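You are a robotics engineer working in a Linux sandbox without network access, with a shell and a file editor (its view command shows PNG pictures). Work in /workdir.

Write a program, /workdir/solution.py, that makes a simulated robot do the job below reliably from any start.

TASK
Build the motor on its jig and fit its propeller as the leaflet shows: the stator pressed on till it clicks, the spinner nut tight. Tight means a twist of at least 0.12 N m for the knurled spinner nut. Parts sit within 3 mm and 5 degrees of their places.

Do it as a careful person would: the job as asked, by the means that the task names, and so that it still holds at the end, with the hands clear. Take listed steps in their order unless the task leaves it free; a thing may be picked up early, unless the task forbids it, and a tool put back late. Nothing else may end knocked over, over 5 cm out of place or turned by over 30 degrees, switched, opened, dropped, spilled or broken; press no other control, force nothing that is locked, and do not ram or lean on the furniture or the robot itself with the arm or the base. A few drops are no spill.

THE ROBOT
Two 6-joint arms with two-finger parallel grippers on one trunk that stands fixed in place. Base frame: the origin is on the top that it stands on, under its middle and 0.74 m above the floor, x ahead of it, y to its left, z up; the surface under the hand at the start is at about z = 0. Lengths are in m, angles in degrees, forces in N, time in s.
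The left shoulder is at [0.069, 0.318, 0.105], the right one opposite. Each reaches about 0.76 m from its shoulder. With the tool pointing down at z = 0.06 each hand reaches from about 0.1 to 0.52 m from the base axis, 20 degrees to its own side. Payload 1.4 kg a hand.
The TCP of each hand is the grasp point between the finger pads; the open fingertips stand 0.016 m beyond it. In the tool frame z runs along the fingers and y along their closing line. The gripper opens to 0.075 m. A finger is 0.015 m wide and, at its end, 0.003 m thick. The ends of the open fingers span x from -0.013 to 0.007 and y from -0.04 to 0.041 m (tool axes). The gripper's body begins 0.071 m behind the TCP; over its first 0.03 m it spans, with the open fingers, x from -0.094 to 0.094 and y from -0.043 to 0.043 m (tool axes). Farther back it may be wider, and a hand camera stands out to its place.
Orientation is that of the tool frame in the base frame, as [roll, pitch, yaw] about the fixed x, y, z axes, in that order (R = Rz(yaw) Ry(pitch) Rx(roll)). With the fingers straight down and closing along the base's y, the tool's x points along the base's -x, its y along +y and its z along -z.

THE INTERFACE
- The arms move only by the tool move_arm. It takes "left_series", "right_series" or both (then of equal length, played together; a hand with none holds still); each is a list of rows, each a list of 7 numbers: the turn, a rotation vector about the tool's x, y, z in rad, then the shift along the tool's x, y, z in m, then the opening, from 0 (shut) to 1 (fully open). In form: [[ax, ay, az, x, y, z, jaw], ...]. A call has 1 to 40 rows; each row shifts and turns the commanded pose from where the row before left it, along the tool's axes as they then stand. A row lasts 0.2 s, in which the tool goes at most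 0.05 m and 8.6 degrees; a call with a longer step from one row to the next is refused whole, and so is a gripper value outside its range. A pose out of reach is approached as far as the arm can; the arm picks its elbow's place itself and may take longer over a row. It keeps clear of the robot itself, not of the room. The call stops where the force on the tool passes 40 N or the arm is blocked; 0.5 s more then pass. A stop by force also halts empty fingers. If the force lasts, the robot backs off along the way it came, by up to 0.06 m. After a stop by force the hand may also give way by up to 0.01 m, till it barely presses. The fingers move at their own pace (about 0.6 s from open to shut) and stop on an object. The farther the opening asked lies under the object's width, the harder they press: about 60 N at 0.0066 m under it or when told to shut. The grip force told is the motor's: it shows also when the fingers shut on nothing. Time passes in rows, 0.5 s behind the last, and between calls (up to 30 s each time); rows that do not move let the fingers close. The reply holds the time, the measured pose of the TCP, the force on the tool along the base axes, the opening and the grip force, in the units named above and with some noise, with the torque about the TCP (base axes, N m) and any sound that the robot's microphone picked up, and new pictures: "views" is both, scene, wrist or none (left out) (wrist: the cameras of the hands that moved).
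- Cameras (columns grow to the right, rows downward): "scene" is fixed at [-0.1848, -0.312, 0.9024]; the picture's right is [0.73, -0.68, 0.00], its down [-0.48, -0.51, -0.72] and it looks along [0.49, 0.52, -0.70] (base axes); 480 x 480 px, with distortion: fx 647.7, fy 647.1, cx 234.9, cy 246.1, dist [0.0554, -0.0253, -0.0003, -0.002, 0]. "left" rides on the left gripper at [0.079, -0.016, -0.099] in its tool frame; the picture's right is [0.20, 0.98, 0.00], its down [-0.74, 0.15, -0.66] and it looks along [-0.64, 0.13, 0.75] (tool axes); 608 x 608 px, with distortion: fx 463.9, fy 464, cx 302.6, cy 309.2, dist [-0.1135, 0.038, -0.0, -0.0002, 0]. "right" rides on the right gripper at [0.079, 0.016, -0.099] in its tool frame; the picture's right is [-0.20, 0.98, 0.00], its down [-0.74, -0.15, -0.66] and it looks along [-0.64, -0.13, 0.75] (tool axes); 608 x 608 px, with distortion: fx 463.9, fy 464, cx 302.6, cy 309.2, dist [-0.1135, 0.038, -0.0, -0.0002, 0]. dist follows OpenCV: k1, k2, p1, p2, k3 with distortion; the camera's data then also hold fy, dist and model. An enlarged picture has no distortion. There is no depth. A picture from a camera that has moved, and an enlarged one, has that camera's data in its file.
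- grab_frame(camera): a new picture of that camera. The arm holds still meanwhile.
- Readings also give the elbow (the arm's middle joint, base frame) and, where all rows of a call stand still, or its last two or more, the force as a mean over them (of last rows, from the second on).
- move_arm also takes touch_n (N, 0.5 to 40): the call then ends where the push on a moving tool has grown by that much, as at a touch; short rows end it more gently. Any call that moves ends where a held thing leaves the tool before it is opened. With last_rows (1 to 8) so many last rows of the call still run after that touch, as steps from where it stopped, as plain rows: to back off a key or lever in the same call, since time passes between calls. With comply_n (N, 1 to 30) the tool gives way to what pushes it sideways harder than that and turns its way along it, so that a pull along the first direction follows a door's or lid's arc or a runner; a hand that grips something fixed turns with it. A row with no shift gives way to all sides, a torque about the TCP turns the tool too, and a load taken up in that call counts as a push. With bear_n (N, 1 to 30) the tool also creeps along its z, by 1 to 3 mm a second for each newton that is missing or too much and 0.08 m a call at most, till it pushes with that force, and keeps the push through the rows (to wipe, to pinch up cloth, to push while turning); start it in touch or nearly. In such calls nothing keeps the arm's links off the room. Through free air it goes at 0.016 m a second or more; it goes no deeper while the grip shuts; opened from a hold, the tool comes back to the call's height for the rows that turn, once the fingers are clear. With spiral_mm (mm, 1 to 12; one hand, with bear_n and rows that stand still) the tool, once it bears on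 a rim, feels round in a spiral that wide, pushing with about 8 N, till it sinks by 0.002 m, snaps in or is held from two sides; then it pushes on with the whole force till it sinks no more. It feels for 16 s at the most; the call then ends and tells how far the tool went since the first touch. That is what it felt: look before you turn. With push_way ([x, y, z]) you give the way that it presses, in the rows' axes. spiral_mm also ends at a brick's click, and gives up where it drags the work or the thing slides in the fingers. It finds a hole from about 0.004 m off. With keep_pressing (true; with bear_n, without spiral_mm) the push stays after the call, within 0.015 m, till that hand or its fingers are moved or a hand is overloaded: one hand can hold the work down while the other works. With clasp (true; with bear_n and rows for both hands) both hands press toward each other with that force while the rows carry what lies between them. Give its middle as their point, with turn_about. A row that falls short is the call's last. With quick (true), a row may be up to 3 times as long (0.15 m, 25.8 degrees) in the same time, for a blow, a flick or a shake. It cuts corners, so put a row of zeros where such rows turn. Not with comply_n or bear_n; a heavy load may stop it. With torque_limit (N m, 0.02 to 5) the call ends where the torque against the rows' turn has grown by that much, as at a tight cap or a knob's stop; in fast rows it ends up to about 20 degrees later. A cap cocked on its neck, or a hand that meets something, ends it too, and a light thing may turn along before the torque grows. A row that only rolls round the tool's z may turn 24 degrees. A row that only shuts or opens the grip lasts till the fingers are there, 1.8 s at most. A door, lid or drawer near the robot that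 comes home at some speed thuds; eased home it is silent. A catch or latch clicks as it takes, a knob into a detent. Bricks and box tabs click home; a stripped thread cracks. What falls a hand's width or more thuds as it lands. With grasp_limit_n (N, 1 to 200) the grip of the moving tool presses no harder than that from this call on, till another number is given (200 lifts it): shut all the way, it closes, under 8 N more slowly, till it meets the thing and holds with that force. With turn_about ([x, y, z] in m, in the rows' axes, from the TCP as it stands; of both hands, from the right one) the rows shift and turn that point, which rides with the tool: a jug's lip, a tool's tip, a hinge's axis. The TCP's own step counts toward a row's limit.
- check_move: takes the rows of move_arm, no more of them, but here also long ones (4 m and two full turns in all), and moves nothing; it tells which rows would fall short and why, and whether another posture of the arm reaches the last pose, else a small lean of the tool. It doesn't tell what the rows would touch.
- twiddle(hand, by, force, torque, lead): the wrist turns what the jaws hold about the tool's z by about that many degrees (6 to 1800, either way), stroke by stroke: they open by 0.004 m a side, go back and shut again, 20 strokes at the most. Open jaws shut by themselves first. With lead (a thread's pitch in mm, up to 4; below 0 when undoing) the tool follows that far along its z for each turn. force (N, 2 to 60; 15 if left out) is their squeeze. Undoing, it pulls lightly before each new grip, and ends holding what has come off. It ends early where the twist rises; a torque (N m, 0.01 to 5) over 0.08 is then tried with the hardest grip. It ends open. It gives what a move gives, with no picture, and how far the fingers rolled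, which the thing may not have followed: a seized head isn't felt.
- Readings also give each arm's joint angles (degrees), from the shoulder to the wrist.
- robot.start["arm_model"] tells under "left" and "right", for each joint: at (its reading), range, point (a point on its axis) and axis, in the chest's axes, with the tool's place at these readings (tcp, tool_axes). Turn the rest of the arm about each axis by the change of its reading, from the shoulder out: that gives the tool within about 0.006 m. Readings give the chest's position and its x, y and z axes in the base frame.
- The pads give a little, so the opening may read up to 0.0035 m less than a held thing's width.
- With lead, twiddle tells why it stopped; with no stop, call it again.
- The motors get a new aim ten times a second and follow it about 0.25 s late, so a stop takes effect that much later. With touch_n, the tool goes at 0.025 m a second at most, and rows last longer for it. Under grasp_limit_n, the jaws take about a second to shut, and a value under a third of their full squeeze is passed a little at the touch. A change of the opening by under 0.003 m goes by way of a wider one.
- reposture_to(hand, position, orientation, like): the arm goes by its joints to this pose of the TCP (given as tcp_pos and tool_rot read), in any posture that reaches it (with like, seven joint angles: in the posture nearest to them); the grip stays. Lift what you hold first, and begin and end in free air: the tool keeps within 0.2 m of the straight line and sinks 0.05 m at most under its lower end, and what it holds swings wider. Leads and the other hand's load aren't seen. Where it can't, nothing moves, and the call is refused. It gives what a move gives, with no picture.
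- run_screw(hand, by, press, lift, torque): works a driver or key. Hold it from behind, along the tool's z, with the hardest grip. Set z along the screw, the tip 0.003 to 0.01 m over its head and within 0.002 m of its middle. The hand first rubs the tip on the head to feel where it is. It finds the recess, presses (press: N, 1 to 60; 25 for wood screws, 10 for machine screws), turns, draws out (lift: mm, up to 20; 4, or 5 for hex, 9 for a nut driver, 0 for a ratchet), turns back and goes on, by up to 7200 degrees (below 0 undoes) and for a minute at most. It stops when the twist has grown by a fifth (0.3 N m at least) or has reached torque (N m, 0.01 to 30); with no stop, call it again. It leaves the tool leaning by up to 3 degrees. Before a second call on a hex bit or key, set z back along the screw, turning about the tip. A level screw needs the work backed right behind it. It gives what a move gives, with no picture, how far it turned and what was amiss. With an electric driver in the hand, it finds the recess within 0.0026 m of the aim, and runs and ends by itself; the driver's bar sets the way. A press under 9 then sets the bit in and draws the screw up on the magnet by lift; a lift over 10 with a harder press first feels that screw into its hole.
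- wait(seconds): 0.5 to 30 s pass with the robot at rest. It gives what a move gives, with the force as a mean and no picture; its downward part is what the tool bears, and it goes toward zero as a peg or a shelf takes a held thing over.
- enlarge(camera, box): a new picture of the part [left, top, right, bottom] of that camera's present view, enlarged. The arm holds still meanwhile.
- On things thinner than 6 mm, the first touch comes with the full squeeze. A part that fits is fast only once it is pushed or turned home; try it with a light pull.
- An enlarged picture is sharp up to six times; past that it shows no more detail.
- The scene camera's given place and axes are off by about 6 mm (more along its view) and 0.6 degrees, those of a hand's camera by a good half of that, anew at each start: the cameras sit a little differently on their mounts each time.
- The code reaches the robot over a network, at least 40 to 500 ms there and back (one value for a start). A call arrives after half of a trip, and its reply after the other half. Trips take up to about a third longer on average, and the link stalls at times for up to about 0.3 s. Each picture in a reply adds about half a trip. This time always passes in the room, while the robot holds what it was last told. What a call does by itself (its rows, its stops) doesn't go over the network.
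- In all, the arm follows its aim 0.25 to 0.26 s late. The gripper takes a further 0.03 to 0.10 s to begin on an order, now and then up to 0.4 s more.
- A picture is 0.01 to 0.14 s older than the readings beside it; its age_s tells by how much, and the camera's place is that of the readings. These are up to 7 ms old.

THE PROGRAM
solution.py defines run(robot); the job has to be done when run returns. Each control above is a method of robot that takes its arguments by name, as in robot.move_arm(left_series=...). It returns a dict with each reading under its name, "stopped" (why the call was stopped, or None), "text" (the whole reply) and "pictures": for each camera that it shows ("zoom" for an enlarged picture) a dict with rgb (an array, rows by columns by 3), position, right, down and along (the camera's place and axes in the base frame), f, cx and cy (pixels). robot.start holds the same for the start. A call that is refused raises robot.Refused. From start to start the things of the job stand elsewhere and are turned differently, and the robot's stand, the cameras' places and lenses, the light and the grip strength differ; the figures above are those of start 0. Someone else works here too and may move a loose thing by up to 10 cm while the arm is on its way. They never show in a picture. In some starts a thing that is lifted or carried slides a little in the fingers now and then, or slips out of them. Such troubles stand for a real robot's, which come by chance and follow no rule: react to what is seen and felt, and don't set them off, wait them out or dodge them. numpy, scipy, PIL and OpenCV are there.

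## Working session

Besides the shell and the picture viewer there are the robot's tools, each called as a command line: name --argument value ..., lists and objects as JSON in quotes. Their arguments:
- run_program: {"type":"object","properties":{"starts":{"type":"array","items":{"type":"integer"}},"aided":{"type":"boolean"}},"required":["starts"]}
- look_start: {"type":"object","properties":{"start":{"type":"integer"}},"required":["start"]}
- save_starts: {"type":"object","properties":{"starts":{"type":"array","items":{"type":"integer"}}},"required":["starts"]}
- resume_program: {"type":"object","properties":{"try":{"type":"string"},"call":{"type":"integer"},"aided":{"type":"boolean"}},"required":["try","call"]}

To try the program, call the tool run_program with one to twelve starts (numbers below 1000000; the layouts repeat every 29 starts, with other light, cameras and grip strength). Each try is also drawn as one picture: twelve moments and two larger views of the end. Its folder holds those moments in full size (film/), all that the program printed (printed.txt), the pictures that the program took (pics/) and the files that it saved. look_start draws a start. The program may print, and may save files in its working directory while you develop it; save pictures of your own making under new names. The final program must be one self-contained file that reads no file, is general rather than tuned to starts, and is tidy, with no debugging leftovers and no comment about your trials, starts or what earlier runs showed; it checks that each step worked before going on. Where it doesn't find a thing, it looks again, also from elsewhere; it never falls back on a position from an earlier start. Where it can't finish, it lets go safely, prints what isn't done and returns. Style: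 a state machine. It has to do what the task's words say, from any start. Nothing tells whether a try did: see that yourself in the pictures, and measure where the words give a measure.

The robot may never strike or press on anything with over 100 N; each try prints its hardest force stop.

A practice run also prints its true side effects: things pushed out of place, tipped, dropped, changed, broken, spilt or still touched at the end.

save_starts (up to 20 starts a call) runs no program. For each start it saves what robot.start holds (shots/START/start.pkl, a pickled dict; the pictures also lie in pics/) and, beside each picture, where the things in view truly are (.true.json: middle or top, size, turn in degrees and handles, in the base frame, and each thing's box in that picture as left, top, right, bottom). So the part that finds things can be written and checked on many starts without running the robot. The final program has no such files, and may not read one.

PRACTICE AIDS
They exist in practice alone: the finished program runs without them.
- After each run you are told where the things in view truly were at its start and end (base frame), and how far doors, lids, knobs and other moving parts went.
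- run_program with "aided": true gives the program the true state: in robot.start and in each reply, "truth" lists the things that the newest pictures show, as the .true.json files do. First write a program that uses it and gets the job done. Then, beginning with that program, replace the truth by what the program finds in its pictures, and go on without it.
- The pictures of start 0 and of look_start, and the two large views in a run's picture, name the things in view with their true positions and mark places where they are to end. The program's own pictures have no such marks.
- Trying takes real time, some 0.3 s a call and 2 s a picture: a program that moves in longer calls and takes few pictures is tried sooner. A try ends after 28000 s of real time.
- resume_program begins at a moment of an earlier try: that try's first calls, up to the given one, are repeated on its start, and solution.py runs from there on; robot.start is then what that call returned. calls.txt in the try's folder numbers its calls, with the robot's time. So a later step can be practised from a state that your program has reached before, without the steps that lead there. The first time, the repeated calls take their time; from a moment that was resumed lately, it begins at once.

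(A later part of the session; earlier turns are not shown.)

```bash
cd /workdir && cat src/d_arm.py && cat xg.py
```

```text
# ---------------------------------------------------------------- the arms

FULL_OPENING = 0.075
FINGERTIP = 15.8 * MM
SAG = 0.01
OCTAHEDRON = np.vstack([np.eye(3), -np.eye(3)])


class Trouble(Exception):
    """A step did not work out."""


class Blocked(Trouble):
    """The robot kept an arm from coming too near to the robot itself."""


def tipped(point, axes):
    """The tool's pose with those axes and the fingertips at the point."""
    return pose(point - axes[:, 2] * FINGERTIP, axes)


def holding(hold, point, yaw, axis=UP):
    """The tool's pose, facing along yaw, that stands a part held at hold on the point."""
    axes = fingers_down(yaw)
    axes = turn_between(axes @ hold[:3, 2], axis) @ axes
    return pose(point - axes @ hold[:3, 3], axes)


def facing(tool):
    return np.arctan2(tool[1, 1], tool[0, 1]) - np.pi / 2


class Link:
    """The robot, with its newest readings and the sounds that it has heard."""

    def __init__(self, robot):
        self.robot, self.state, self.heard = robot, dict(robot.start), set()

    def call(self, control, **arguments):
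        try:
            reply = getattr(self.robot, control)(**arguments)
        except self.robot.Refused as refusal:
            raise Trouble(f'{control} was refused: {refusal}') from refusal
        self.state.update(reply)
        self.heard.update(sound for sound in ('snap', 'crack') if sound in reply.get('text', ''))
        return reply


class Arm:
    """One arm with its camera.

    tool is the measured pose, corrected for the joints' offsets. aim is where the tool would be
    if nothing were in its way: the joints are soft, so it presses with about 1 N for each
    millimetre that the aim lies beyond what it touches.
    """

    def __init__(self, link, side):
        self.link, self.side, self.outward = link, side, 1 if side == 'left' else -1
        self.base = np.array([0.06, 0.3 * self.outward, 0.105])
        self.opening = min(self.reading('grip_width'), FULL_OPENING)
        self.offsets = np.zeros(6)
        self.lens = View(link.call('grab_frame', camera=side)['pictures'][side])
        self.mount = inverse(self.read_pose()) @ self.lens.frame
        self.aim, self.parked = self.tool, False
        self.held, self.hold = None, None

    def reading(self, name):
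        return self.link.state[f'{self.side}_{name}']

    def read_pose(self):
        return pose(self.reading('tcp_pos'), Rotation.from_euler('xyz', self.reading('tool_rot'), degrees=True).as_matrix())

    def corrected(self, read):
        return from_polar(self.base, to_polar(self.base, read) + self.offsets)

    def polar(self, tool):
        """The polar pose that the motors read when the tool is there."""
        return to_polar(self.base, tool) - self.offsets

    @property
    def tool(self):
        return self.corrected(self.read_pose())

    def azimuth(self, point):
        return np.arctan2(point[1] - self.base[1], point[0] - self.base[0])

    def slack(self, tool):
        return polar_slack(self.polar(tool))

    def raised(self, azimuth, lean=32 * DEG, roll=0.0):
        """A pose with the upper arm nearly upright and the hand high and close in."""
        joints = (azimuth, -10 * DEG, 108 * DEG - lean, 82 * DEG, 0.0, roll)
        return from_polar(self.base, joints_polar(joints) + self.offsets)

    def grips(self, kind):
        return abs(self.reading('grip_width') - kind.width + 1.5 * MM) < 3.5 * MM

    # -- the room that it takes

    def hand(self, tool):
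        """Groups of points on the hand and on what it holds."""
        opening = self.held.width if self.held else self.opening
        groups = [carry(tool, points) for points in hand_sections(round(opening / MM))]
        return groups + [carry(tool @ self.hold, self.held.skin)] if self.held else groups

    def lowest(self, tool):
        return np.vstack(self.hand(tool))[:, 2].min()

    def limbs(self, tool):
        """The shoulder, the elbow, and groups of points on the wrist and the forearm."""
        polar = to_polar(self.base, tool)
        out, lift, pitch = level_way(polar[0]), polar_joints(polar)[0][1], polar[3]
        shoulder = self.base + SHOULDER_OUT * out
        elbow = shoulder + UPPER_ARM * (np.sin(lift) * out + np.cos(lift) * UP)
        wrist = self.base + (polar[1] - WRIST_LINK * np.sin(pitch)) * out + (polar[2] - WRIST_LINK * np.cos(pitch)) * UP
        housing = carry(from_polar(self.base, polar * (1, 1, 1, 1, 1, 0)), WRIST_HOUSING)
        return shoulder, elbow, [housing, (np.linspace(elbow, wrist, 4)[:, None] + 0.035 * OCTAHEDRON).reshape(-1, 3)]

    def upper_arm(self, tool):
        shoulder, elbow, _ = self.limbs(tool)
        return Hull((np.array([shoulder - UP * 0.1, shoulder, elbow])[:, None] + 0.055 * OCTAHEDRON).reshape(-1, 3) / MM)

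    def gap_to_itself(self, tool):
        """How far the hand is from the arm's own pedestal and upper arm, going by what the motors read."""
        read = from_polar(self.base, self.polar(tool))
        hand, (shoulder, elbow, _) = np.vstack(self.hand(read)), self.limbs(read)
        gaps = [solid.gap(hand - self.base * (1, 1, 0)).min() for solid in PEDESTAL]
        return min(*gaps, distance_to_line(hand, shoulder, elbow).min() - 0.034)

    def solids(self, tool):
        return [Hull(points / MM) for points in self.hand(tool) + self.limbs(tool)[2]] + [self.upper_arm(tool)]

    # -- moving

    def play(self, rows, **options):
        """Gives whether the torque limit ended the move; any other stop is trouble."""
        rows = [[*map(float, row), float(self.opening / FULL_OPENING)] for row in rows]
        for first in range(0, len(rows), 40):
            reply = self.link.call('move_arm', **{f'{self.side}_series': rows[first:first + 40]}, **options)
            stopped = reply['stopped']
            blocked = 'would meet' in reply['text'] and np.linalg.norm(self.tool[:3, 3] - self.aim[:3, 3]) > 0.008
            if stopped or blocked:
                self.aim = shifted(self.tool, -UP * SAG)
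            if stopped and 'torque_limit' in options and 'torque' in stopped:
                return True
            if stopped:
                raise Trouble(f'the {self.side} arm was stopped: {stopped}')
            if blocked:
                raise Blocked(f'the {self.side} arm has come too near to the robot itself')
        return False

    def way(self, start, goal, stride):
        """Poses that lead from start to goal, sweeping about the arm's base, a row's step apart."""
        ends = to_polar(self.base, start), to_polar(self.base, goal)
        trial = [from_polar(self.base, polar) for polar in np.linspace(*ends, 7)]
        steps = [inverse(a) @ b for a, b in zip(trial, trial[1:])]
        count = 6 * max(max(np.linalg.norm(step[:3, 3]) / stride, np.linalg.norm(spin_vector(step[:3, :3])) / (7.5 * DEG))
                        for step in steps)
        return [from_polar(self.base, polar) for polar in np.linspace(*ends, int(count) + 2)[1:]]

    def follow(self, *legs, **options):
        """Lead the aim through legs of (goal, stride)."""
        poses = [self.aim]
        for goal, stride in legs:
            poses += self.way(poses[-1], goal, stride)
        read = [from_polar(self.base, self.polar(there)) for there in poses]
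        steps = [inverse(a) @ b for a, b in zip(read, read[1:])]
        self.aim, self.parked = poses[-1], False
        return self.play([[*spin_vector(step[:3, :3]), *step[:3, 3]] for step in steps], **options)

    def move(self, *goals, stride=0.035):
        """Go through the goals in free air, making up for where the tool has come to rest."""
        self.aim = self.tool
        self.follow(*((goal, stride) for goal in goals))

    def settle(self, goal, stride=0.035):
        self.move(goal, stride=stride)
        self.move(goal, stride=stride)

    def push(self, *shifts, stride=0.0017):
        self.follow(*((shifted(self.aim, shift), stride) for shift in np.cumsum(shifts, axis=0)))

    def relax(self):
        self.follow((self.tool, 0.005))

    def ease(self):
        """After a descent, take the weight off the joints' friction, so that a jolt won't let the tool sink."""
        self.push(UP * 0.004 * apart(self.tool[:3, 3], self.base), stride=0.005)

    def tap(self, shift, lift, drop, twist=0.0):
        """Rise, shift and come down, always from the same side so that the joints' friction repeats."""
        aside = 0.004 * level_way(self.azimuth(self.aim[:3, 3]) + np.pi / 2)
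        top = shifted(swung(self.aim, self.aim[:3, 3], UP * twist), shift * (1, 1, 0) + UP * lift)
        self.follow((shifted(self.aim, 0.7 * lift * UP), 0.01), (shifted(top, aside), 0.01), (shifted(top, aside), 0.01),
                    (top, 0.002), (shifted(top, -drop * UP), 0.0017))

    def lower_to(self, point, tolerance):
        """Work the tool down onto the point against the joints' friction."""
        for _ in range(8):
            miss = point - self.tool[:3, 3]
            aside = np.hypot(miss[0], miss[1]) > 0.002
            if not aside and abs(miss[2]) < tolerance:
                break
            if aside or miss[2] > 0:
                self.tap(miss, 0.009, 0.0085 - miss[2])
            else:
                self.push(UP * miss[2] * (0.7 if miss[2] < -0.002 else 1.0), stride=0.002)

    def touch_down(self):
        """Sink till something carries the hand's load."""
        start, bottom = self.tool, self.lowest(self.tool)
        for depth in np.arange(min(bottom, 0.016), bottom + 0.02, 0.004):
            self.follow((shifted(start, -UP * depth), 0.002))
            if self.tool[2, 3] - self.aim[2, 3] > 0.004:
                break

    def set_jaws(self, opening):
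        self.opening = float(np.clip(opening, 0, FULL_OPENING))
        self.play([np.zeros(6)])

    # -- looking

    def screens(self):
        return [(gripper(round(self.reading('grip_width') / MM)), self.tool)]

    def look(self):
        return View(self.link.call('grab_frame', camera=self.side)['pictures'][self.side], self.tool @ self.mount)

    def look_at(self, point, radius):
        """An enlarged picture that takes in a ball of that radius about the point."""
        self.lens.frame, size = self.tool @ self.mount, self.lens.size
        half = np.clip(radius * self.lens.scale(point), size / 11, size / 2)
        middle = np.clip(self.lens.project(point), half, size - half)
        box = [int(edge) for edge in (*(middle - half), *(middle + half))]
        return View(self.link.call('enlarge', camera=self.side, box=box)['pictures']['zoom'], self.lens.frame)

    def calibrate_camera(self):
        """Find where the camera sits on the hand from its view of the open fingertips."""
        self.set_jaws(FULL_OPENING)
        tips = [carry(self.tool, (-0.003, side * FULL_OPENING / 2, 0.008)) for side in (-1, 1)]
        views = [self.look_at(tip, 0.017) for tip in tips]
        for view in views:
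            view.frame = self.mount
        shape, depths = fingertips(), np.arange(-14, 15) * 0.7 * MM
        found = scan(views[0], shape, [pose()], lattice(0.011, 0.5 * MM, depths), grain=0.4 * MM)[0]
        ray = unit(carry(found, (0, -FULL_OPENING / 2, 0.014)) - self.mount[:3, 3])
        found = scan(views[1], shape, [found], np.outer(np.arange(-80, 81) * 0.25 * MM, ray), grain=0.4 * MM)[0]
        found, support, _ = fit(views, shape, found, (0.005,) * 3 + (0.002,) * 3, reach=0.8 * MM, prior=pose())
        if support > 0.5:
            self.mount = inverse(found) @ self.mount
        return support > 0.5


def calibrate_arms(arms, looks, jig):
    """Set the arms' offsets so that all looks of (arm, read pose, jig in the tool's frame) agree on one level jig."""
    usual = np.array([1.5 * DEG, 5 * MM, 5 * MM, 3 * DEG, 2.5 * DEG, 3 * DEG])

    def misses(values):
        for arm, offsets in zip(arms, values[3:].reshape(-1, 6)):
            arm.offsets = offsets * usual
        out = [values[3:]]
        for arm, read, seen in looks:
            frame, far = arm.corrected(read) @ seen, (np.linalg.norm(seen[:3, 3] - arm.mount[:3, 3]) / 0.25) ** 2
            out += [(frame[:3, 3] - (*values[:2], 0)) / (1.2 * MM * far), frame[:2, 2] / (0.25 * DEG * far),
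                    [wrap(heading(frame) - values[2], np.pi / 2) / (0.4 * DEG * far)]]
        return np.concatenate(out)

    start = np.concatenate([jig[:2, 3], [heading(jig)], *(arm.offsets / usual for arm in arms)])
    best = least_squares(misses, start, loss='soft_l1', f_scale=2.0).x
    misses(best)
    return upright(*best[:2], 0, best[2])


# ================================================================ development wrappers
import pickle, time, os, traceback
np.set_printoptions(precision=2, suppress=True, linewidth=200)
_out=open('out.txt','w'); _n=[0]; J=[None]
def now(): return J[0].link.state['t'] if J[0] else 0
def say(*a): print(f'{now():6.1f}',*a,file=_out,flush=True)
def mm(v): return np.round(np.asarray(v)*1e3,1)
def ax(F): return np.round(F[:2,2]/DEG,1)
def snap(tag,view,items=(),screens=(),**extra):
    _n[0]+=1; im=np.clip(view.rgb*1.3,0,255).astype(np.uint8)
    for k,(shape,frame) in enumerate(items):
        for p in Trace(view,shape,frame,screens).pixels: cv2.circle(im,tuple(int(round(c*16)) for c in p),14,[(255,0,255),(0,255,0)][k%2],-1,cv2.LINE_AA,4)
    cv2.putText(im,f'{_n[0]} {tag}',(5,18),0,0.6,(255,255,255),2)
    cv2.imwrite(f's{_n[0]:03d}.jpg',im[...,::-1]); return _n[0]
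def wrap_method(cls,name,after=None,before=None):
    f=getattr(cls,name)
    def g(self,*a,**k):
        if before: before(self,*a,**k)
        r=f(self,*a,**k)
        if after: after(self,r,*a,**k)
        return r
    setattr(cls,name,g)
for s_ in State:
    if s_ is not State.DONE: wrap_method(Job,s_.name.lower(),before=lambda self,s_=s_:say('==',s_.name,self.step[0].name))
wrap_method(Job,'setback',before=lambda self,state,t:say('!! TROUBLE',state.name,t,'' if isinstance(t,Trouble) else traceback.format_exc()))
def _match(self,r,view,kind,guess,spread,screens,tilt=0):
    n=snap(f'{kind.name} {r[1]:.2f}',view,[(kind.shape,r[0])],screens)
    say(f'   #{n}',kind.name,mm(r[0][:3,3]),'tilt',ax(r[0]),'yaw',round(heading(r[0])/DEG,1),'sup',round(r[1],2),'moved',mm(r[0][:3,3]-guess[:3,3]))
    if r[1]<kind.clear+.1: pickle.dump(dict(rgb=view.rgb,focal=view.focal,centre=view.centre,dist=view.dist,frame=view.frame,guess=guess,found=r[0],kind=kind.name,tools=[(a.tool,a.reading('grip_width')) for a in self.arms],jig=self.plan.jig,motor=[(k.name,f) for k,f in self.plan.motor]),open(f's{n:03d}.pkl','wb'))
wrap_method(Job,'match',_match)
def _cmp(self,r,*a):
    arm=self.builder; D=r[1]; say('REL',arm.held.name,mm(D[:3,3]),ax(D),'yaw',round(wrap(heading(D),np.pi/2)/DEG,1),'hold',mm(arm.hold[:3,3]),ax(arm.hold),'lag',mm(arm.tool[:3,3]-arm.aim[:3,3]),'F',arm.reading('contact_force'))
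wrap_method(Job,'compare',_cmp)
def _about(self,r,arm,kinds):
    v=self.pictures[-1][2]; n=snap('about',v,[(s.kind.outline,s.frame) for s in self.bench.sightings],arm.screens())
    say(f'   #{n} about',arm.side,np.round(arm.reading('joint angles')),'leaflet',bool(self.bench.leaflet),' '.join(f"{s.kind.name.split()[-1][:4]}{np.round(s.place[:2]*1e3).astype(int)}{s.merit:.2f}" for s in self.bench.sightings if s.merit>.35))
wrap_method(Job,'look_about',_about)
def _blades(self,r,arm,guess,screens=()):
    say('   blades',mm(r[:3,3]),ax(r),round(heading(r)/DEG,1))
wrap_method(Job,'sight_blades',_blades)
wrap_method(Job,'choose_grasp',lambda self,r,kind,frame,arms:say('   grasp by',self.carrier.side,'direct',self.direct,'roll',round(wrap(facing(self.axes)-self.carrier.azimuth(frame[:3,3]))/DEG),'lean',round(-np.arcsin(self.axes[2,0])/DEG),'strip',self.bench.strip_way(frame[:3,3]) if kind in RINGS else ''))
wrap_method(Job,'close_on',lambda self,r,arm,kind,*a:say('   closed',mm((inverse(arm.tool)@r)[:3,3]),'w',mm(arm.reading('grip_width')),arm.reading('finger_force')))
wrap_method(Job,'turn_nut',lambda self,r,*a,**k:say('   nut turned',round(r[0]/DEG,1),r[1],'total',round(self.turned/DEG)))
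wrap_method(Planner,'viewpoint',lambda self,r,arm,*a:r[0]>4 and say('   viewpoint cost',arm.side,round(r[0],1)))
def _wedge(self,*a):
    h=self.helper; tips=carry(inverse(self.plan.jig),carry(h.tool,(0,0,FINGERTIP)))
    say('   wedge tips',mm(tips),'r',mm(np.hypot(*tips[:2])),'dip',round(-np.arcsin(h.tool[2,2])/DEG,1),'roll',round(np.arcsin(h.tool[2,1])/DEG,1),'low',mm(h.lowest(h.tool)),'w',mm(h.reading('grip_width')),'F',h.reading('contact_force'),'T',h.reading('wrist_torque'),'stroke',np.round(np.array(self.stroke or 0)/DEG))
wrap_method(Job,'tighten',_wedge,_wedge)
wrap_method(Job,'gauge',lambda self,r:say('   offsets',*[np.r_[a.offsets[0]/DEG,a.offsets[1:3]/MM,a.offsets[3:]/DEG] for a in self.arms],mm(self.plan.jig[:3,3]),ax(self.plan.jig)))
def _route(self,r,arm,goal):
    ends=[arm.tool,*r,goal]; P=[p for a,b in zip(ends,ends[1:]) for p in arm.way(a,b,.03)]; O=self.obstacles(arm)
    say('   route',arm.side,len(r),'stops to',mm(goal[:3,3]),'crowd',round(max(self.crowding(arm,p,O) for p in P),2),'slack',round(min(arm.slack(p) for p in P),1))
wrap_method(Planner,'route',_route)
def _call(self,r,control,**k):
    if control=='move_arm':
        t=' | '.join(l for l in r['text'].split('\n') if not l.startswith(('left_','right_','chest','t:')) and 'joints allow' not in l)[:400]
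        side='left' if 'left_series' in k else 'right'; F=np.array(r[side+'_contact_force'])
        if t.strip() or r['stopped'] or len(k)>1 or np.linalg.norm(F)>16: say('   reply',side,t,'F',F,'T',r[side+'_wrist_torque'],'roll',r[side+'_joint angles'][-1])
wrap_method(Link,'call',_call)
def run(robot):
    J[0]=job=Job(robot)
    try: job.run()
    except Exception: say(traceback.format_exc()); print(traceback.format_exc())
    say('END cpu',round(time.process_time()))
PROBE=0
def truth(self):
    T={t['name'].split()[-1]:t for t in [t for c in ('scene',self.builder.side) for t in self.link.call('grab_frame',camera=c).get('truth',[])]}
    g=lambda k:(T[k].get('yaw'),T[k].get('centre')[2]) if k in T else None
    return f"nut {g('nut')} bell {g('bell')} washer {g('washer')} prop {g('propeller')}"
def _tighten(self):
    global TIGHTENING_TORQUE
    say('   TRUTH',truth(self)); _wedge(self); keep=TIGHTENING_TORQUE
    for lim in (0.06,0.1,0.15,0.2,0.26,0.33,0.42,0.55)[:PROBE]:
        TIGHTENING_TORQUE=lim
        for k in range(30 if lim<.07 else 2):
            a,st=self.turn_nut(self.stroke,torque=lim,pace=2.5*DEG)
            say('   PROBE',lim,round(a/DEG,1),st,truth(self),self.link.heard); _wedge(self)
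            if st and (a<12*DEG or lim>.07): break
        if 'crack' in self.link.heard or not st: break
        if lim==0.2:
            for ul in (0.05,0.1,0.15,0.2):
                arm=self.builder; arm.set_jaws(0); b=facing(arm.tool); fr=self.plan.jig@dict(self.plan.motor)[NUT]
                s2=self.twist_nut(fr[:3,3]-arm.tool[:3,1]*(inverse(arm.tool)@fr)[1,3],-10*DEG,pace=1*DEG,torque_limit=ul)
                say('   PROBE UNDO',ul,s2,round(wrap(facing(arm.tool)-b)/DEG,1),truth(self))
                if not s2: break
            arm.set_jaws(0.036)
    self.tight=True; TIGHTENING_TORQUE=keep
    return State.ALIGN
if PROBE:
    Job.tighten=_tighten
    wrap_method(Job,'screw',lambda self,r:say('   TRUTH',truth(self)))
```

```bash
cd /workdir && sed -n 300,500p src/g_job.py
```

```text
            frame = self.sight(arm, kind, near[0] if near else expected.frame, 0.01, self.motor_screens())
            if kind is PROPELLER:
                frame = upright(*frame[:3, 3], heading(self.sight_blades(arm, frame)))
        except Trouble:
            return self.discard(expected)
        if kind is PROPELLER and self.blade_way is None:
            self.blade_way = np.round((heading(frame) - heading(self.plan.jig)) / (np.pi / 2)) * np.pi / 2
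        self.seen = Sighting(kind, frame, 1.0)
        self.bench.forget(self.seen.place, 0.015)
        self.bench.note(self.seen)
        if self.under_a_blade():
            return State.UNCOVER
        self.choose_grasp(kind, frame, self.arms)
        return State.GRASP

    def under_a_blade(self):
        hub = dict(self.plan.motor).get(PROPELLER)
        return hub is not None and gap_to_blades(self.plan.jig @ hub, self.seen.place) < 0.04

    def uncover(self):
        arm, plan = self.builder, self.plan
        self.look_down()
        if not self.under_a_blade():
            return State.INSPECT
        arm.opening = 0.0
        tools = plan.sweep(arm, plan.jig @ dict(plan.motor)[PROPELLER])
        plan.travel(arm, plan.aloft(arm, tools[0], 0.1))
        arm.settle(tools[0], 0.008)
        arm.move(*tools[1:], stride=0.004)
        self.look_down()
        if self.under_a_blade():
            raise Trouble(f'a blade still stands over the {self.seen.kind.name}')
        return State.INSPECT

    def discard(self, sighting):
        """The part is not where it seemed to be: it has been moved, or it never was there."""
        self.bench.forget(sighting.place, 0.02)
        self.bench.mistakes.append(Sighting(sighting.kind, sighting.frame, min(sighting.merit, 0.55)))
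        self.bench.search_anew(sighting.place)
        self.views += 1
        return State.FIND

    def close_on(self, arm, kind, frame, axes, screens=()):
        """Lower the open fingers round a thing that they are just over, and shut them; gives its pose."""
        aim = arm.aim
        for _ in range(3):
            sink = 0.6 * kind.radius * np.sin(tilt_of(frame)) if tilt_of(frame) > 12 * DEG else 0.0
            goal = tipped(carry(frame, (0, 0, kind.tips)) + UP * (0.003 * abs(axes[2, 0]) - sink), axes)
            if arm.tool[2, 3] > goal[2, 3] + 0.004:
                arm.move(shifted(goal, UP * 0.002), stride=0.008)
            arm.lower_to(goal[:3, 3], 0.3 * kind.leeway + 0.3 * MM)
            before, frame = frame, self.sight(arm, kind, frame, 0.003, screens, 0.02)
            miss = arm.tool[:3, 3] - goal[:3, 3] + before[:3, 3] - frame[:3, 3]
            if np.hypot(miss[0], miss[1]) < 0.003 and abs(miss[2]) < 0.6 * kind.leeway + 0.3 * MM:
                break
        if arm.aim is not aim:
            arm.ease()
        arm.set_jaws(0)
        if not arm.grips(kind):
            raise Trouble(f'the fingers did not close on the {kind.name}')
        return frame

    def come_over(self, arm, kind, frame, axes, screens=()):
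        """Bring the open fingers to just over where they will grip; gives the thing's pose."""
        hover = self.plan.aloft(arm, tipped(carry(frame, (0, 0, kind.tips)), axes), frame[2, 3] + kind.height + 0.016)
        self.plan.travel(arm, hover)
        frame = self.sight(arm, kind, frame, 0.008, screens)
        arm.settle(tipped(frame[:3, 3] + UP * (max(kind.tips, min(kind.height, 0.02)) + 0.007), axes), 0.02)
        return self.sight(arm, kind, frame, 0.003, screens)

    def grasp(self):
        arm, kind = self.carrier, self.seen.kind
        self.plan.grasps_tried.append((arm, self.seen.place, facing(self.axes)))
        self.plan.park(self.plan.other(arm))
        arm.opening = min(kind.width + 0.02, FULL_OPENING)
        screens = self.motor_screens()
        frame = self.come_over(arm, kind, self.seen.frame, self.axes, screens)
        for last in (False, False, True):
            frame = self.close_on(arm, kind, frame, self.axes, screens)
            hold = inverse(arm.tool) @ frame
            hold[1, 3] = 0
            frame = arm.tool @ hold
            if last or tilt_of(frame) > 12 * DEG or abs(carry(inverse(hold), (0, 0, FINGERTIP))[2] - kind.tips) < kind.leeway:
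                break
            arm.set_jaws(kind.width + 0.02)
        arm.held, arm.hold = kind, hold
        self.bench.forget(frame[:3, 3], 0.02)
        arm.move(shifted(arm.tool, UP * 0.018), stride=0.005)
        self.sight_held(arm)
        self.plan.grasps_tried.pop()
        self.views = 0
        return State.FIT if self.direct else State.RELAY

    def let_go(self, arm, rise):
        spare = 0.007 if arm.held in (BEARING, SPACER) else 0.016
        arm.relax()
        arm.set_jaws(arm.reading('grip_width') + spare)
        arm.held = None
        arm.move(self.plan.aloft(arm, arm.tool, arm.lowest(arm.tool) + rise), stride=0.015)

    def set_down(self, arm):
        """Stand the held part on bare mat, looking at the place first."""
        kind, goal = arm.held, None
        for _ in range(3):
            before, goal = goal, self.plan.resting_place(arm, self.builder)
            if before is not None and apart(before[:3, 3], goal[:3, 3]) < 0.03:
                break
            self.go(arm, self.plan.aloft(arm, goal, CRUISE))
            try:
                self.sight_held(arm)
            except Trouble:
                if not arm.grips(kind):
                    raise
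            view = arm.look()
            self.bench.map_ground(view, view.in_plain_sight([*arm.screens(), (kind.cover, arm.tool @ arm.hold)], 24))
        arm.settle(shifted(goal, UP * 0.014), 0.015)
        arm.touch_down()
        frame = arm.tool @ arm.hold
        self.let_go(arm, kind.height + 0.01)
        return upright(*frame[:2, 3], 0, heading(frame))

    def relay(self):
        kind = self.carrier.held
        self.seen = Sighting(kind, self.set_down(self.carrier), 1.0)
        self.bench.note(self.seen)
        self.relays += 1
        if self.relays > 4:
            raise Trouble(f'the {kind.name} cannot be taken so that it can be fitted')
        return State.INSPECT

    # -- putting it on

    def fit(self):
        arm, (kind, rest) = self.builder, self.step
        cost, yaw = self.plan.fitting(arm, kind, arm.hold, self.plan.obstacles(arm, spare=self.plan.jig[:3, 3]))
        if not np.isfinite(cost):
            return State.RELAY
        self.go(arm, holding(arm.hold, carry(self.plan.jig, (0, 0, kind.mouth + 0.014)), yaw))
        axis, _ = self.compare(0.006)
        if not self.held_well(arm):
            return State.RELAY
        if kind is STATOR:
            self.hook_on(axis, yaw)
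        else:
            self.tap_in(axis, yaw)
        if kind is NUT:
            self.start_thread()
        elif kind not in (BEARING, SPACER):
            self.push_home(rest)
        self.let_go(arm, 0.025 if kind is not BELL else 0.045)
        return State.CHECK

    @staticmethod
    def held_well(arm):
        """Whether the part has stayed about where it was gripped."""
        kind, tips = arm.held, carry(inverse(arm.hold), (0, 0, FINGERTIP))
        skew = np.arccos(np.clip(-arm.hold[2, 2], -1, 1))
        lowest = kind.catch + 0.2 * MM if kind in (BEARING, SPACER) else kind.tips - kind.leeway - 0.004
        return skew < kind.lean + 8 * DEG and np.hypot(tips[0], tips[1]) < 0.007 and lowest < tips[2] < kind.tips + 0.006

    def tap_in(self, axis, yaw):
        """Set the part on the mouth again and again, correcting by sight, till it slips in."""
        arm, kind = self.builder, self.builder.held
        force = 0.012 if kind is BELL else 0.005 if kind in (BEARING, SPACER, NUT) else 0.007

        def goal(height):
            point = carry(axis, (0, 0, kind.mouth + height))
            tool = holding(arm.hold, point, yaw, axis[:3, 2])
            twist = wrap(heading(axis) - heading(tool @ arm.hold), np.pi / 2) if kind is FOOT else 0.0
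            return swung(tool, point, UP * twist)

        arm.settle(goal(0.008))
        miss = goal(0.003)[:3, 3] - arm.tool[:3, 3]
        arm.tap(miss, 0.006, 0.006 - miss[2])
        axis, part = self.compare()
        press = force + arm.tool[2, 3] - arm.aim[2, 3]
        lift, drop, gain = 0.006, 0.006 + part[2, 3] - kind.mouth + force, 0.8
        for _ in range(12):
            twist = -wrap(heading(part), np.pi / 2) if kind is FOOT else 0.0
            arm.tap(-gain * axis[:3, :2] @ part[:2, 3], lift, drop, 0.7 * twist)
            axis, part = self.compare()
            if 1.2 * MM < kind.mouth - part[2, 3] < kind.catch:
                arm.push(-UP * 0.003)
                axis, part = self.compare()
            if kind is PROPELLER and kind.mouth - part[2, 3] < kind.catch and arm.tool[2, 3] - arm.aim[2, 3] > press - force + 0.0025:
                part = self.resting_on(axis, part, kind.mouth)
            depth, aside = kind.mouth - part[2, 3], np.hypot(*part[:2, 3])
            if aside < 0.7 * MM and depth > -0.002 if kind is NUT else depth > kind.catch and aside < 0.003:
                return
            lift, gain = force + 0.008, 0.7
            drop = lift + np.clip(press - (arm.tool[2, 3] - arm.aim[2, 3]) - depth, -0.004, 0.004)
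        raise Trouble(f'the {kind.name} does not slip on')

    def resting_on(self, axis, part, height):
        """A picture tells a part's direction better than its distance: move it along the line of sight to that height."""
        line = part[:3, 3] - carry(inverse(axis) @ self.builder.tool, self.builder.mount[:3, 3])
        return shifted(part, line * (height - part[2, 3]) / line[2])

    def hook_on(self, axis, yaw):
        """Bring the stator in tilted, hook the low side of its bore on the tube, and swing it level."""
        arm, tilt = self.builder, 9 * DEG
```

```bash
cd /workdir && cat src/f_plan.py
```

```text
# ---------------------------------------------------------------- choosing poses and routes

CRUISE = 0.075
REACH_MARGIN = 3

# Ways to look at a point: the hand's turn, its lean outward and sideways, the point's place
# across the picture, and its distance as a share of the one asked for.
VIEWS = np.array(list(product(np.arange(-100, 101, 20) * DEG, np.arange(-30, 70, 5) * DEG, np.arange(-30, 31, 15) * DEG,
                              (-0.25, 0.0, 0.25), (0.8, 1.0, 1.3))))

# Holding the bell: the opening of the fingers, how far they point down, and their tips' height and distance from the axis.
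WEDGE_OPENING, WEDGE_DIP, WEDGE_HEIGHT, WEDGE_RADIUS = 0.034, 29 * DEG, 0.056, 0.024


def cheapest(options, what):
    """The best of some (cost, ...) options, without its cost."""
    cost, *best = min(options, key=lambda option: option[0], default=(np.inf,))
    if not np.isfinite(cost):
        raise Trouble(f'there is no {what}')
    return best[0] if len(best) == 1 else best


def gap_to_blades(hub, place):
    """How far a place is from the line of the propeller's blades, as seen from above."""
    x, y, _ = carry(inverse(upright(*hub[:3, 3], heading(hub))), place)
    return np.hypot(x, max(abs(y) - BLADE[-1][0] * MM, 0))


class Planner:
    """Poses and routes that are within reach and keep clear of what is known."""

    def __init__(self, arms):
        self.arms, self.bench = arms, Bench(doubt=0.036)
        self.jig, self.motor = None, []
        self.visited, self.grasps_tried, self.shyness = [], [], 0.0

    def other(self, arm):
        return self.arms[1 - self.arms.index(arm)]

    def furniture(self):
        """Pairs of a solid and the distance to keep from it."""
        return [(MAST, 0.025 + self.shyness)] + ([(self.bench.leaflet, 0.035)] if self.bench.leaflet else [])

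    def walls(self, arm, at_once=False):
        """The furniture and the other arm: where it will be parked, or where it is if there will be no parking it first."""
        other = self.other(arm)
        tool = other.tool if other.parked or at_once else self.berth(other)
        return self.furniture() + [(solid, 0.025 + self.shyness) for solid in other.solids(tool)]

    def obstacles(self, arm, spare=None, at_once=False):
        """The walls, the jig and the parts; the parts that stand at spare are left out."""
        found = self.walls(arm, at_once)
        things = [(seen.kind, seen.frame) for seen in self.bench.sightings if seen.merit > 0.35]
        if self.jig is not None:
            found.append((Hull(carry(self.jig, np.array(list(product((-60, 60), (-60, 60), (-9, 8)))) * MM) / MM), 0.006))
            found.append((Barrel(42, 0, 41, at=self.jig[:2, 3] / MM), 0.006))
            things += [(kind, self.jig @ frame) for kind, frame in self.motor]
        for kind, frame in things:
            if kind is not JIG and (spare is None or apart(frame[:3, 3], spare) > 0.015):
                found.append((Hull(carry(frame, kind.skin) / MM), 0.012))
        return found

    def crowding(self, arm, tool, obstacles):
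        """Zero in the clear, about one at a touch, and more beyond."""
        points = np.vstack(arm.hand(tool) + arm.limbs(tool)[2])
        gaps = [solid.gap(points).min() / margin for solid, margin in obstacles]
        gaps.append((arm.gap_to_itself(tool) - self.shyness / 2) / 0.009)
        gaps.append((0.07 - self.bench.beyond_fence(points).max()) / 0.04)
        return float(np.sum(np.maximum(1 - np.array(gaps), 0) ** 2))

    # -- routes

    def aloft(self, arm, tool, height, inward=0.0):
        """The nearest pose over the tool's with all of the hand and its load that high."""
        out = level_way(arm.azimuth(tool[:3, 3]))
        for pull, lean in product(inward + np.arange(0, 0.3, 0.025), np.arange(0, 41, 4) * DEG):
            there = shifted(swung(tool, tool[:3, 3], np.cross(out, UP) * lean), -out * pull)
            there = shifted(there, UP * max(height - arm.lowest(there), 0))
            if arm.slack(there) > REACH_MARGIN:
                return there
        return arm.raised(arm.polar(tool)[0], roll=np.clip(arm.polar(tool)[5], -1.9, 1.9))

    def route(self, arm, goal):
        """Poses to pass through on the way to the goal."""
        start, obstacles = arm.tool, self.obstacles(arm, at_once=True)
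        routes = [[], [arm.raised(arm.polar(end)[0], roll=arm.polar(end)[5]) for end in (start, goal)]]
        for height, inward in product(CRUISE + np.array([0.005, 0.04, 0.08]), (0.0, 0.07, 0.14)):
            over = [self.aloft(arm, end, height) for end in (start, goal)]
            drawn = [self.aloft(arm, end, height, inward) for end in (start, goal) if inward]
            routes.append([over[0], *drawn, over[1]])
        options = []
        for stops in routes:
            ends = [start, *stops, goal]
            poses = [there for a, b in zip(ends, ends[1:]) for there in arm.way(a, b, 0.03)]
            cost = 0.02 * len(poses)
            for there in poses:
                away = min(apart(there[:3, 3], end[:3, 3]) for end in (start, goal))
                low = min(CRUISE - arm.lowest(there), 2 * (away - 0.01))
                cost += self.crowding(arm, there, obstacles) + (max(low, 0) / 0.015) ** 2 + max(1 - arm.slack(there), 0) / 2
                if options and cost > min(option[0] for option in options):
                    break
            options.append((cost, stops))
        return cheapest(options, 'route')

    def travel(self, arm, goal):
        stride = 0.025 if arm.held else 0.035
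        stops = self.route(arm, goal)
        if stops:
            arm.move(*(stop for stop in stops for _ in range(2)), stride=stride)
        arm.settle(goal, stride)
        if np.linalg.norm(arm.tool[:3, 3] - goal[:3, 3]) > 0.03:
            raise Blocked(f'the {arm.side} arm does not get to where it should')

    def berth(self, arm):
        """The raised pose in which the arm waits while the other works."""
        options = []
        for turn in range(-40, 51, 10):
            tool = arm.raised(turn * DEG * arm.outward)
            over_jig = 0.0 if self.jig is None else max(0.2 - apart(tool[:3, 3], self.jig[:3, 3]), 0)
            options.append((self.crowding(arm, tool, self.furniture()) + abs(turn - 20) / 400 + over_jig, tool))
        return cheapest(options, 'place to park')

    def park(self, arm):
        if not arm.parked:
            self.travel(arm, self.berth(arm))
            arm.parked = True

    # -- places to look from

    def next_view(self, focus, radius):
        """The arm and the raised pose that show most of what is not yet searched about the focus."""
        reach = np.min([apart(COARSE, arm.base) for arm in self.arms], axis=0)
        need = (1 - self.bench.searched) * (0.15 + np.exp(-(apart(COARSE, focus) / radius) ** 2))
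        need *= (reach > 0.06) & ((reach < 0.54) | (apart(COARSE, focus) < radius / 2)) & (COARSE[:, 0] > -0.12)
        need *= np.where(self.bench.beyond_fence(COARSE) < 0.1, 1.0, 0.3)
        options = []
        for arm in self.arms:
            obstacles, now = self.obstacles(arm), arm.polar(arm.tool)
            arm.lens.frame = arm.mount
            plain = arm.lens.in_plain_sight([(gripper(round(FULL_OPENING / MM)), pose())], 32)
            for choice in product(range(-120, 121, 15), (32, 20, 5) if self.bench.leaflet else (32,), (-112, 0, 112)):
                tool = arm.raised(*np.array(choice) * DEG)
                if (arm, choice) not in self.visited and self.crowding(arm, tool, obstacles) < 0.1:
                    arm.lens.frame = tool @ arm.mount
                    effort = 1 + 0.12 * abs(choice[0] * DEG - now[0]) + 0.06 * abs(choice[2] * DEG - now[5]) + 0.2 * arm.parked
                    options.append((-need @ self.bench.coverage(arm.lens, plain) / effort, arm, choice, tool))
        arm, choice, tool = cheapest(options, 'place left to look from')
        self.visited.append((arm, choice))
        return arm, tool

    def viewpoint(self, arm, point, distance, turn=0.0):
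        """The cost of the best pose, turned about that far, whose camera shows the point clear of the fingers; and that pose."""
        out, obstacles = level_way(arm.azimuth(point)), self.obstacles(arm)
        screens = [solid for solid, _ in self.walls(arm)]
        if self.motor and apart(point, self.jig[:3, 3]) > 0.03:
            screens += [Hull(carry(self.jig @ frame, kind.skin) / MM) for kind, frame in self.motor]
        yaw, lean, sway, across, share = VIEWS.T
        leaning = Rotation.from_rotvec(np.outer(lean, np.cross(out, UP)) + np.outer(sway, out))
        axes = (leaning * Rotation.from_rotvec(np.outer(yaw, UP))).as_matrix() @ fingers_down(arm.azimuth(point))
        sights = np.einsum('nij,nj->ni', axes, unit(np.outer(across, (0, 1, 0)) + (-np.sin(24 * DEG), 0, np.cos(24 * DEG))))
        eyes = point - sights * (distance * share)[:, None]
        costs = 1.5 * np.abs(yaw - turn) + np.abs(lean) + np.arccos(-sights[:, 2]) ** 2
        costs += 2 * np.abs(sway) + 3 * np.abs(across) + 4 * np.abs(share - 1)
        best = (np.inf, None)
        for index in np.argsort(costs):
            if costs[index] >= best[0]:
                break
            tool = pose(eyes[index] - axes[index] @ (arm.mount[:3, 3] * (1, 0, 1)), axes[index])
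            if arm.slack(tool) > REACH_MARGIN:
                cost = costs[index] + 10 * self.crowding(arm, tool, obstacles) + max(0.06 - arm.lowest(tool), 0) / 0.005
                if cost < best[0]:
                    hidden = [solid.hides(point + 0.02 * OCTAHEDRON, eyes[index]) for solid in (*screens, arm.upper_arm(tool))]
                    cost += 9 * np.any(hidden, axis=0).mean()
                best = min(best, (cost, tool), key=lambda option: option[0])
        return best

    # -- places to take hold and to let go

    def fitting(self, arm, kind, hold, obstacles):
        """The cost and the yaw of the best pose from which a part held like that can be fitted."""
        azimuth, options = arm.azimuth(self.jig[:3, 3]), [(np.inf, 0.0)]
        point = carry(self.jig, (0, 0, kind.mouth + 0.014))
        yaws = azimuth + np.arange(-100, 101, 10) * DEG
        if kind is FOOT:
            square = azimuth + wrap(heading(self.jig) - heading(holding(hold, point, azimuth) @ hold), np.pi / 2)
            yaws = square + np.array([-1, 0, 1]) * np.pi / 2
        for yaw in yaws:
            tool = holding(hold, point, yaw)
            if arm.slack(tool) > REACH_MARGIN:
                turn = abs(yaw - azimuth - (50 * DEG if kind is NUT else 0))
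                covered = [max(1 - gap_to_blades(tool @ hold, seen.place) / 0.09, 0) for seen in self.bench.sightings
                           if kind is PROPELLER and seen.kind in (WASHER, NUT)]
                options.append((3 * self.crowding(arm, tool, obstacles) + 0.15 * turn + 1 / arm.slack(tool) + sum(covered), yaw))
        return min(options)

    def grasp(self, arm, kind, frame, to_fit):
        """The cost and the tool's axes of the best grasp; to_fit asks that it also serves at the jig."""
        point = carry(frame, (0, 0, kind.tips))
        azimuth, obstacles = arm.azimuth(point), self.obstacles(arm, spare=point)
        along = heading(frame) + np.pi / 2 if kind is PROPELLER else self.bench.strip_way(point) if kind in RINGS else None
        yaws = np.arange(-110, 111, 10) * DEG + (azimuth if along is None else 0)
        if along is not None:
            yaws = along + np.add.outer((0, np.pi), np.array([-15, -8, 0, 8, 15]) * DEG).ravel()
        tried = [yaw for other, place, yaw in self.grasps_tried if other is arm and apart(place, point) < 0.015]
        best, opening = (np.inf, None), arm.opening
        arm.opening = min(kind.width + 0.02, FULL_OPENING)
        for lean in sorted(np.arange(-30, 37, 3) * DEG, key=abs):
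            base = 2 * abs(lean) + (self.fitness(arm, kind, lean) if to_fit else 0.0)
            for yaw in yaws:
                cost = base + (0.1 * abs(wrap(yaw - azimuth)) if along is None else abs(wrap(yaw - along, np.pi)))
                cost += sum(0.7 + 1.5 * np.exp(-(wrap(yaw - old) / (25 * DEG)) ** 2) for old in tried)
                tool = tipped(point, fingers_down(yaw, lean))
                slack = min(arm.slack(tool), arm.slack(shifted(tool, UP * 0.022))) if cost < best[0] else 0
                if slack > REACH_MARGIN:
                    cluttered = 1 - self.bench.bare[cell_of(arm.hand(tool)[0])].mean()
                    cost += 5 * self.crowding(arm, tool, obstacles) + 0.5 * cluttered + 1 / slack
                    best = min(best, (cost, tool[:3, :3]), key=lambda option: option[0])
        arm.opening = opening
        return best

    def fitness(self, arm, kind, lean):
        """The cost of fitting a part that was grasped with that lean."""
        if abs(lean) > kind.lean + 1e-6:
            return np.inf
        hold = inverse(tipped(UP * kind.tips, fingers_down(0, lean)))
        cost, _ = self.fitting(arm, BELL if kind is FOOT else kind, hold, [])
        return cost + 1 - np.ptp(self.stroke(arm, lean, [])) / np.pi if kind is NUT else cost

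    def resting_place(self, arm, builder):
        """A pose that stands the held part on bare mat where the builder can take it well."""
        room, obstacles, options = self.bench.room(), self.obstacles(arm), []
        places = CELLS[::4, ::4].reshape(-1, 3)
        places = places[(np.abs(apart(places, builder.base) - 0.3) < 0.1) & (np.abs(apart(places, arm.base) - 0.33) < 0.16)]
        costs = 30 * np.maximum(arm.held.radius + 0.05 - room[cell_of(places)], 0) + 2 * np.abs(apart(places, builder.base) - 0.3)
        costs += 0.7 * apart(places, arm.tool[:3, 3])
        for index, turn in product(np.argsort(costs)[:120], np.arange(-100, 101, 20) * DEG):
            tool = holding(arm.hold, places[index], arm.azimuth(places[index]) + turn)
            tool = shifted(tool, -UP * arm.lowest(tool))
            if min(arm.slack(tool), arm.slack(shifted(tool, UP * 0.025))) > REACH_MARGIN:
                tight = np.maximum(0.02 - room[cell_of(carry(tool @ arm.hold, arm.held.skin))], 0).max() / 0.01
                options.append((costs[index] + tight + 3 * self.crowding(arm, tool, obstacles) + 0.1 * abs(turn), tool))
        return cheapest(options, 'room to set the part down')

    def sweep(self, arm, hub):
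        """Poses along which the shut fingers push a blade round."""
        walls, options = self.walls(arm), []
        for end, sense, lean in product((-1, 1), (-1, 1), np.array([0, 10, 20]) * DEG):
            ways = heading(hub) + end * np.pi / 2 + sense * np.arange(-40, 51, 10) * DEG
            axes = fingers_down(arm.azimuth(hub[:3, 3]), lean)
            tools = [tipped(hub[:3, 3] + 0.065 * level_way(way) - UP * 0.006, axes) for way in ways]
            if min(arm.slack(shifted(tool, UP * rise)) for tool in tools for rise in (0, 0.025)) > REACH_MARGIN:
                options.append((sum(self.crowding(arm, tool, walls) for tool in tools) + lean, tools))
        return cheapest(options, 'way to push the blades aside')

    # -- turning the nut

    def on_nut(self, yaw, lean):
        return tipped(carry(self.jig, (0, 0, NUT.mouth + NUT.tips)), fingers_down(yaw, lean))

    def stroke(self, arm, lean, obstacles, middle=0.0, half=105 * DEG):
        """The first and the last yaw of the longest clockwise turn on the nut, within half of the middle one.

        The middle is counted from the way that the arm reaches out.
        """
        best, first = (0.0, 0.0), None
        for yaw in arm.azimuth(self.jig[:3, 3]) + middle + np.arange(half, -half - DEG, -5 * DEG):
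            tool = self.on_nut(yaw, lean)
            if arm.slack(tool) > REACH_MARGIN and self.crowding(arm, tool, obstacles) < 0.25:
                first = yaw if first is None else first
                best = max(best, (first, yaw), key=np.ptp)
            else:
                first = None
        return best

    def free_stroke(self, arm):
        """The lean, the first and the last yaw for turning the nut while the other hand is away."""
        obstacles = self.obstacles(arm, spare=self.jig[:3, 3])
        strokes = [(lean, *self.stroke(arm, lean, obstacles)) for lean in np.arange(0, 16, 3) * DEG]
        return cheapest([(last - first + 3 * lean, lean, first, last) for lean, first, last in strokes
                         if first - last > 40 * DEG], 'room to turn the nut')

    def wedge(self, yaw, away=0.0):
        """The pose of the hand whose open fingertips, coming along yaw, are that far from the bell's side."""
        tips = self.jig[:3, 3] + UP * WEDGE_HEIGHT - level_way(yaw) * (WEDGE_RADIUS + away)
        return tipped(tips, fingers_down(yaw, np.pi / 2 - WEDGE_DIP))

    def bracing(self, holder, builder):
        """The yaw along which one hand holds the bell, and the stroke that the other has room for beside it.

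        The hands keep clear of each other as long as the turning one has its wide side within
        35 degrees of that yaw, and leans that way.
        """
        axis, room, options = self.jig[:3, 3], self.bench.room(), []
        for turn, lean in product(np.arange(-60, 61, 10) * DEG, np.array([-18, -13]) * DEG):
            yaw = holder.azimuth(axis) + turn
            tools = [self.wedge(yaw, away) for away in (0.0, 0.045)]
            first, last = self.stroke(builder, lean, self.furniture(), wrap(yaw - builder.azimuth(axis)), 35 * DEG)
            if first - last > 20 * DEG and min(holder.slack(tool) for tool in tools) > REACH_MARGIN:
                walls, camera = self.walls(holder), np.vstack([holder.hand(tool)[3] for tool in tools])
                cluttered = np.mean(room[cell_of(camera)] < 0.01)
                cost = 3 * sum(self.crowding(holder, tool, walls) for tool in tools) + cluttered + 0.5 * abs(turn)
                options.append((cost + 5 * lean - (first - last), yaw, (lean, first, last)))
        return cheapest(options, 'way to hold the bell')
```

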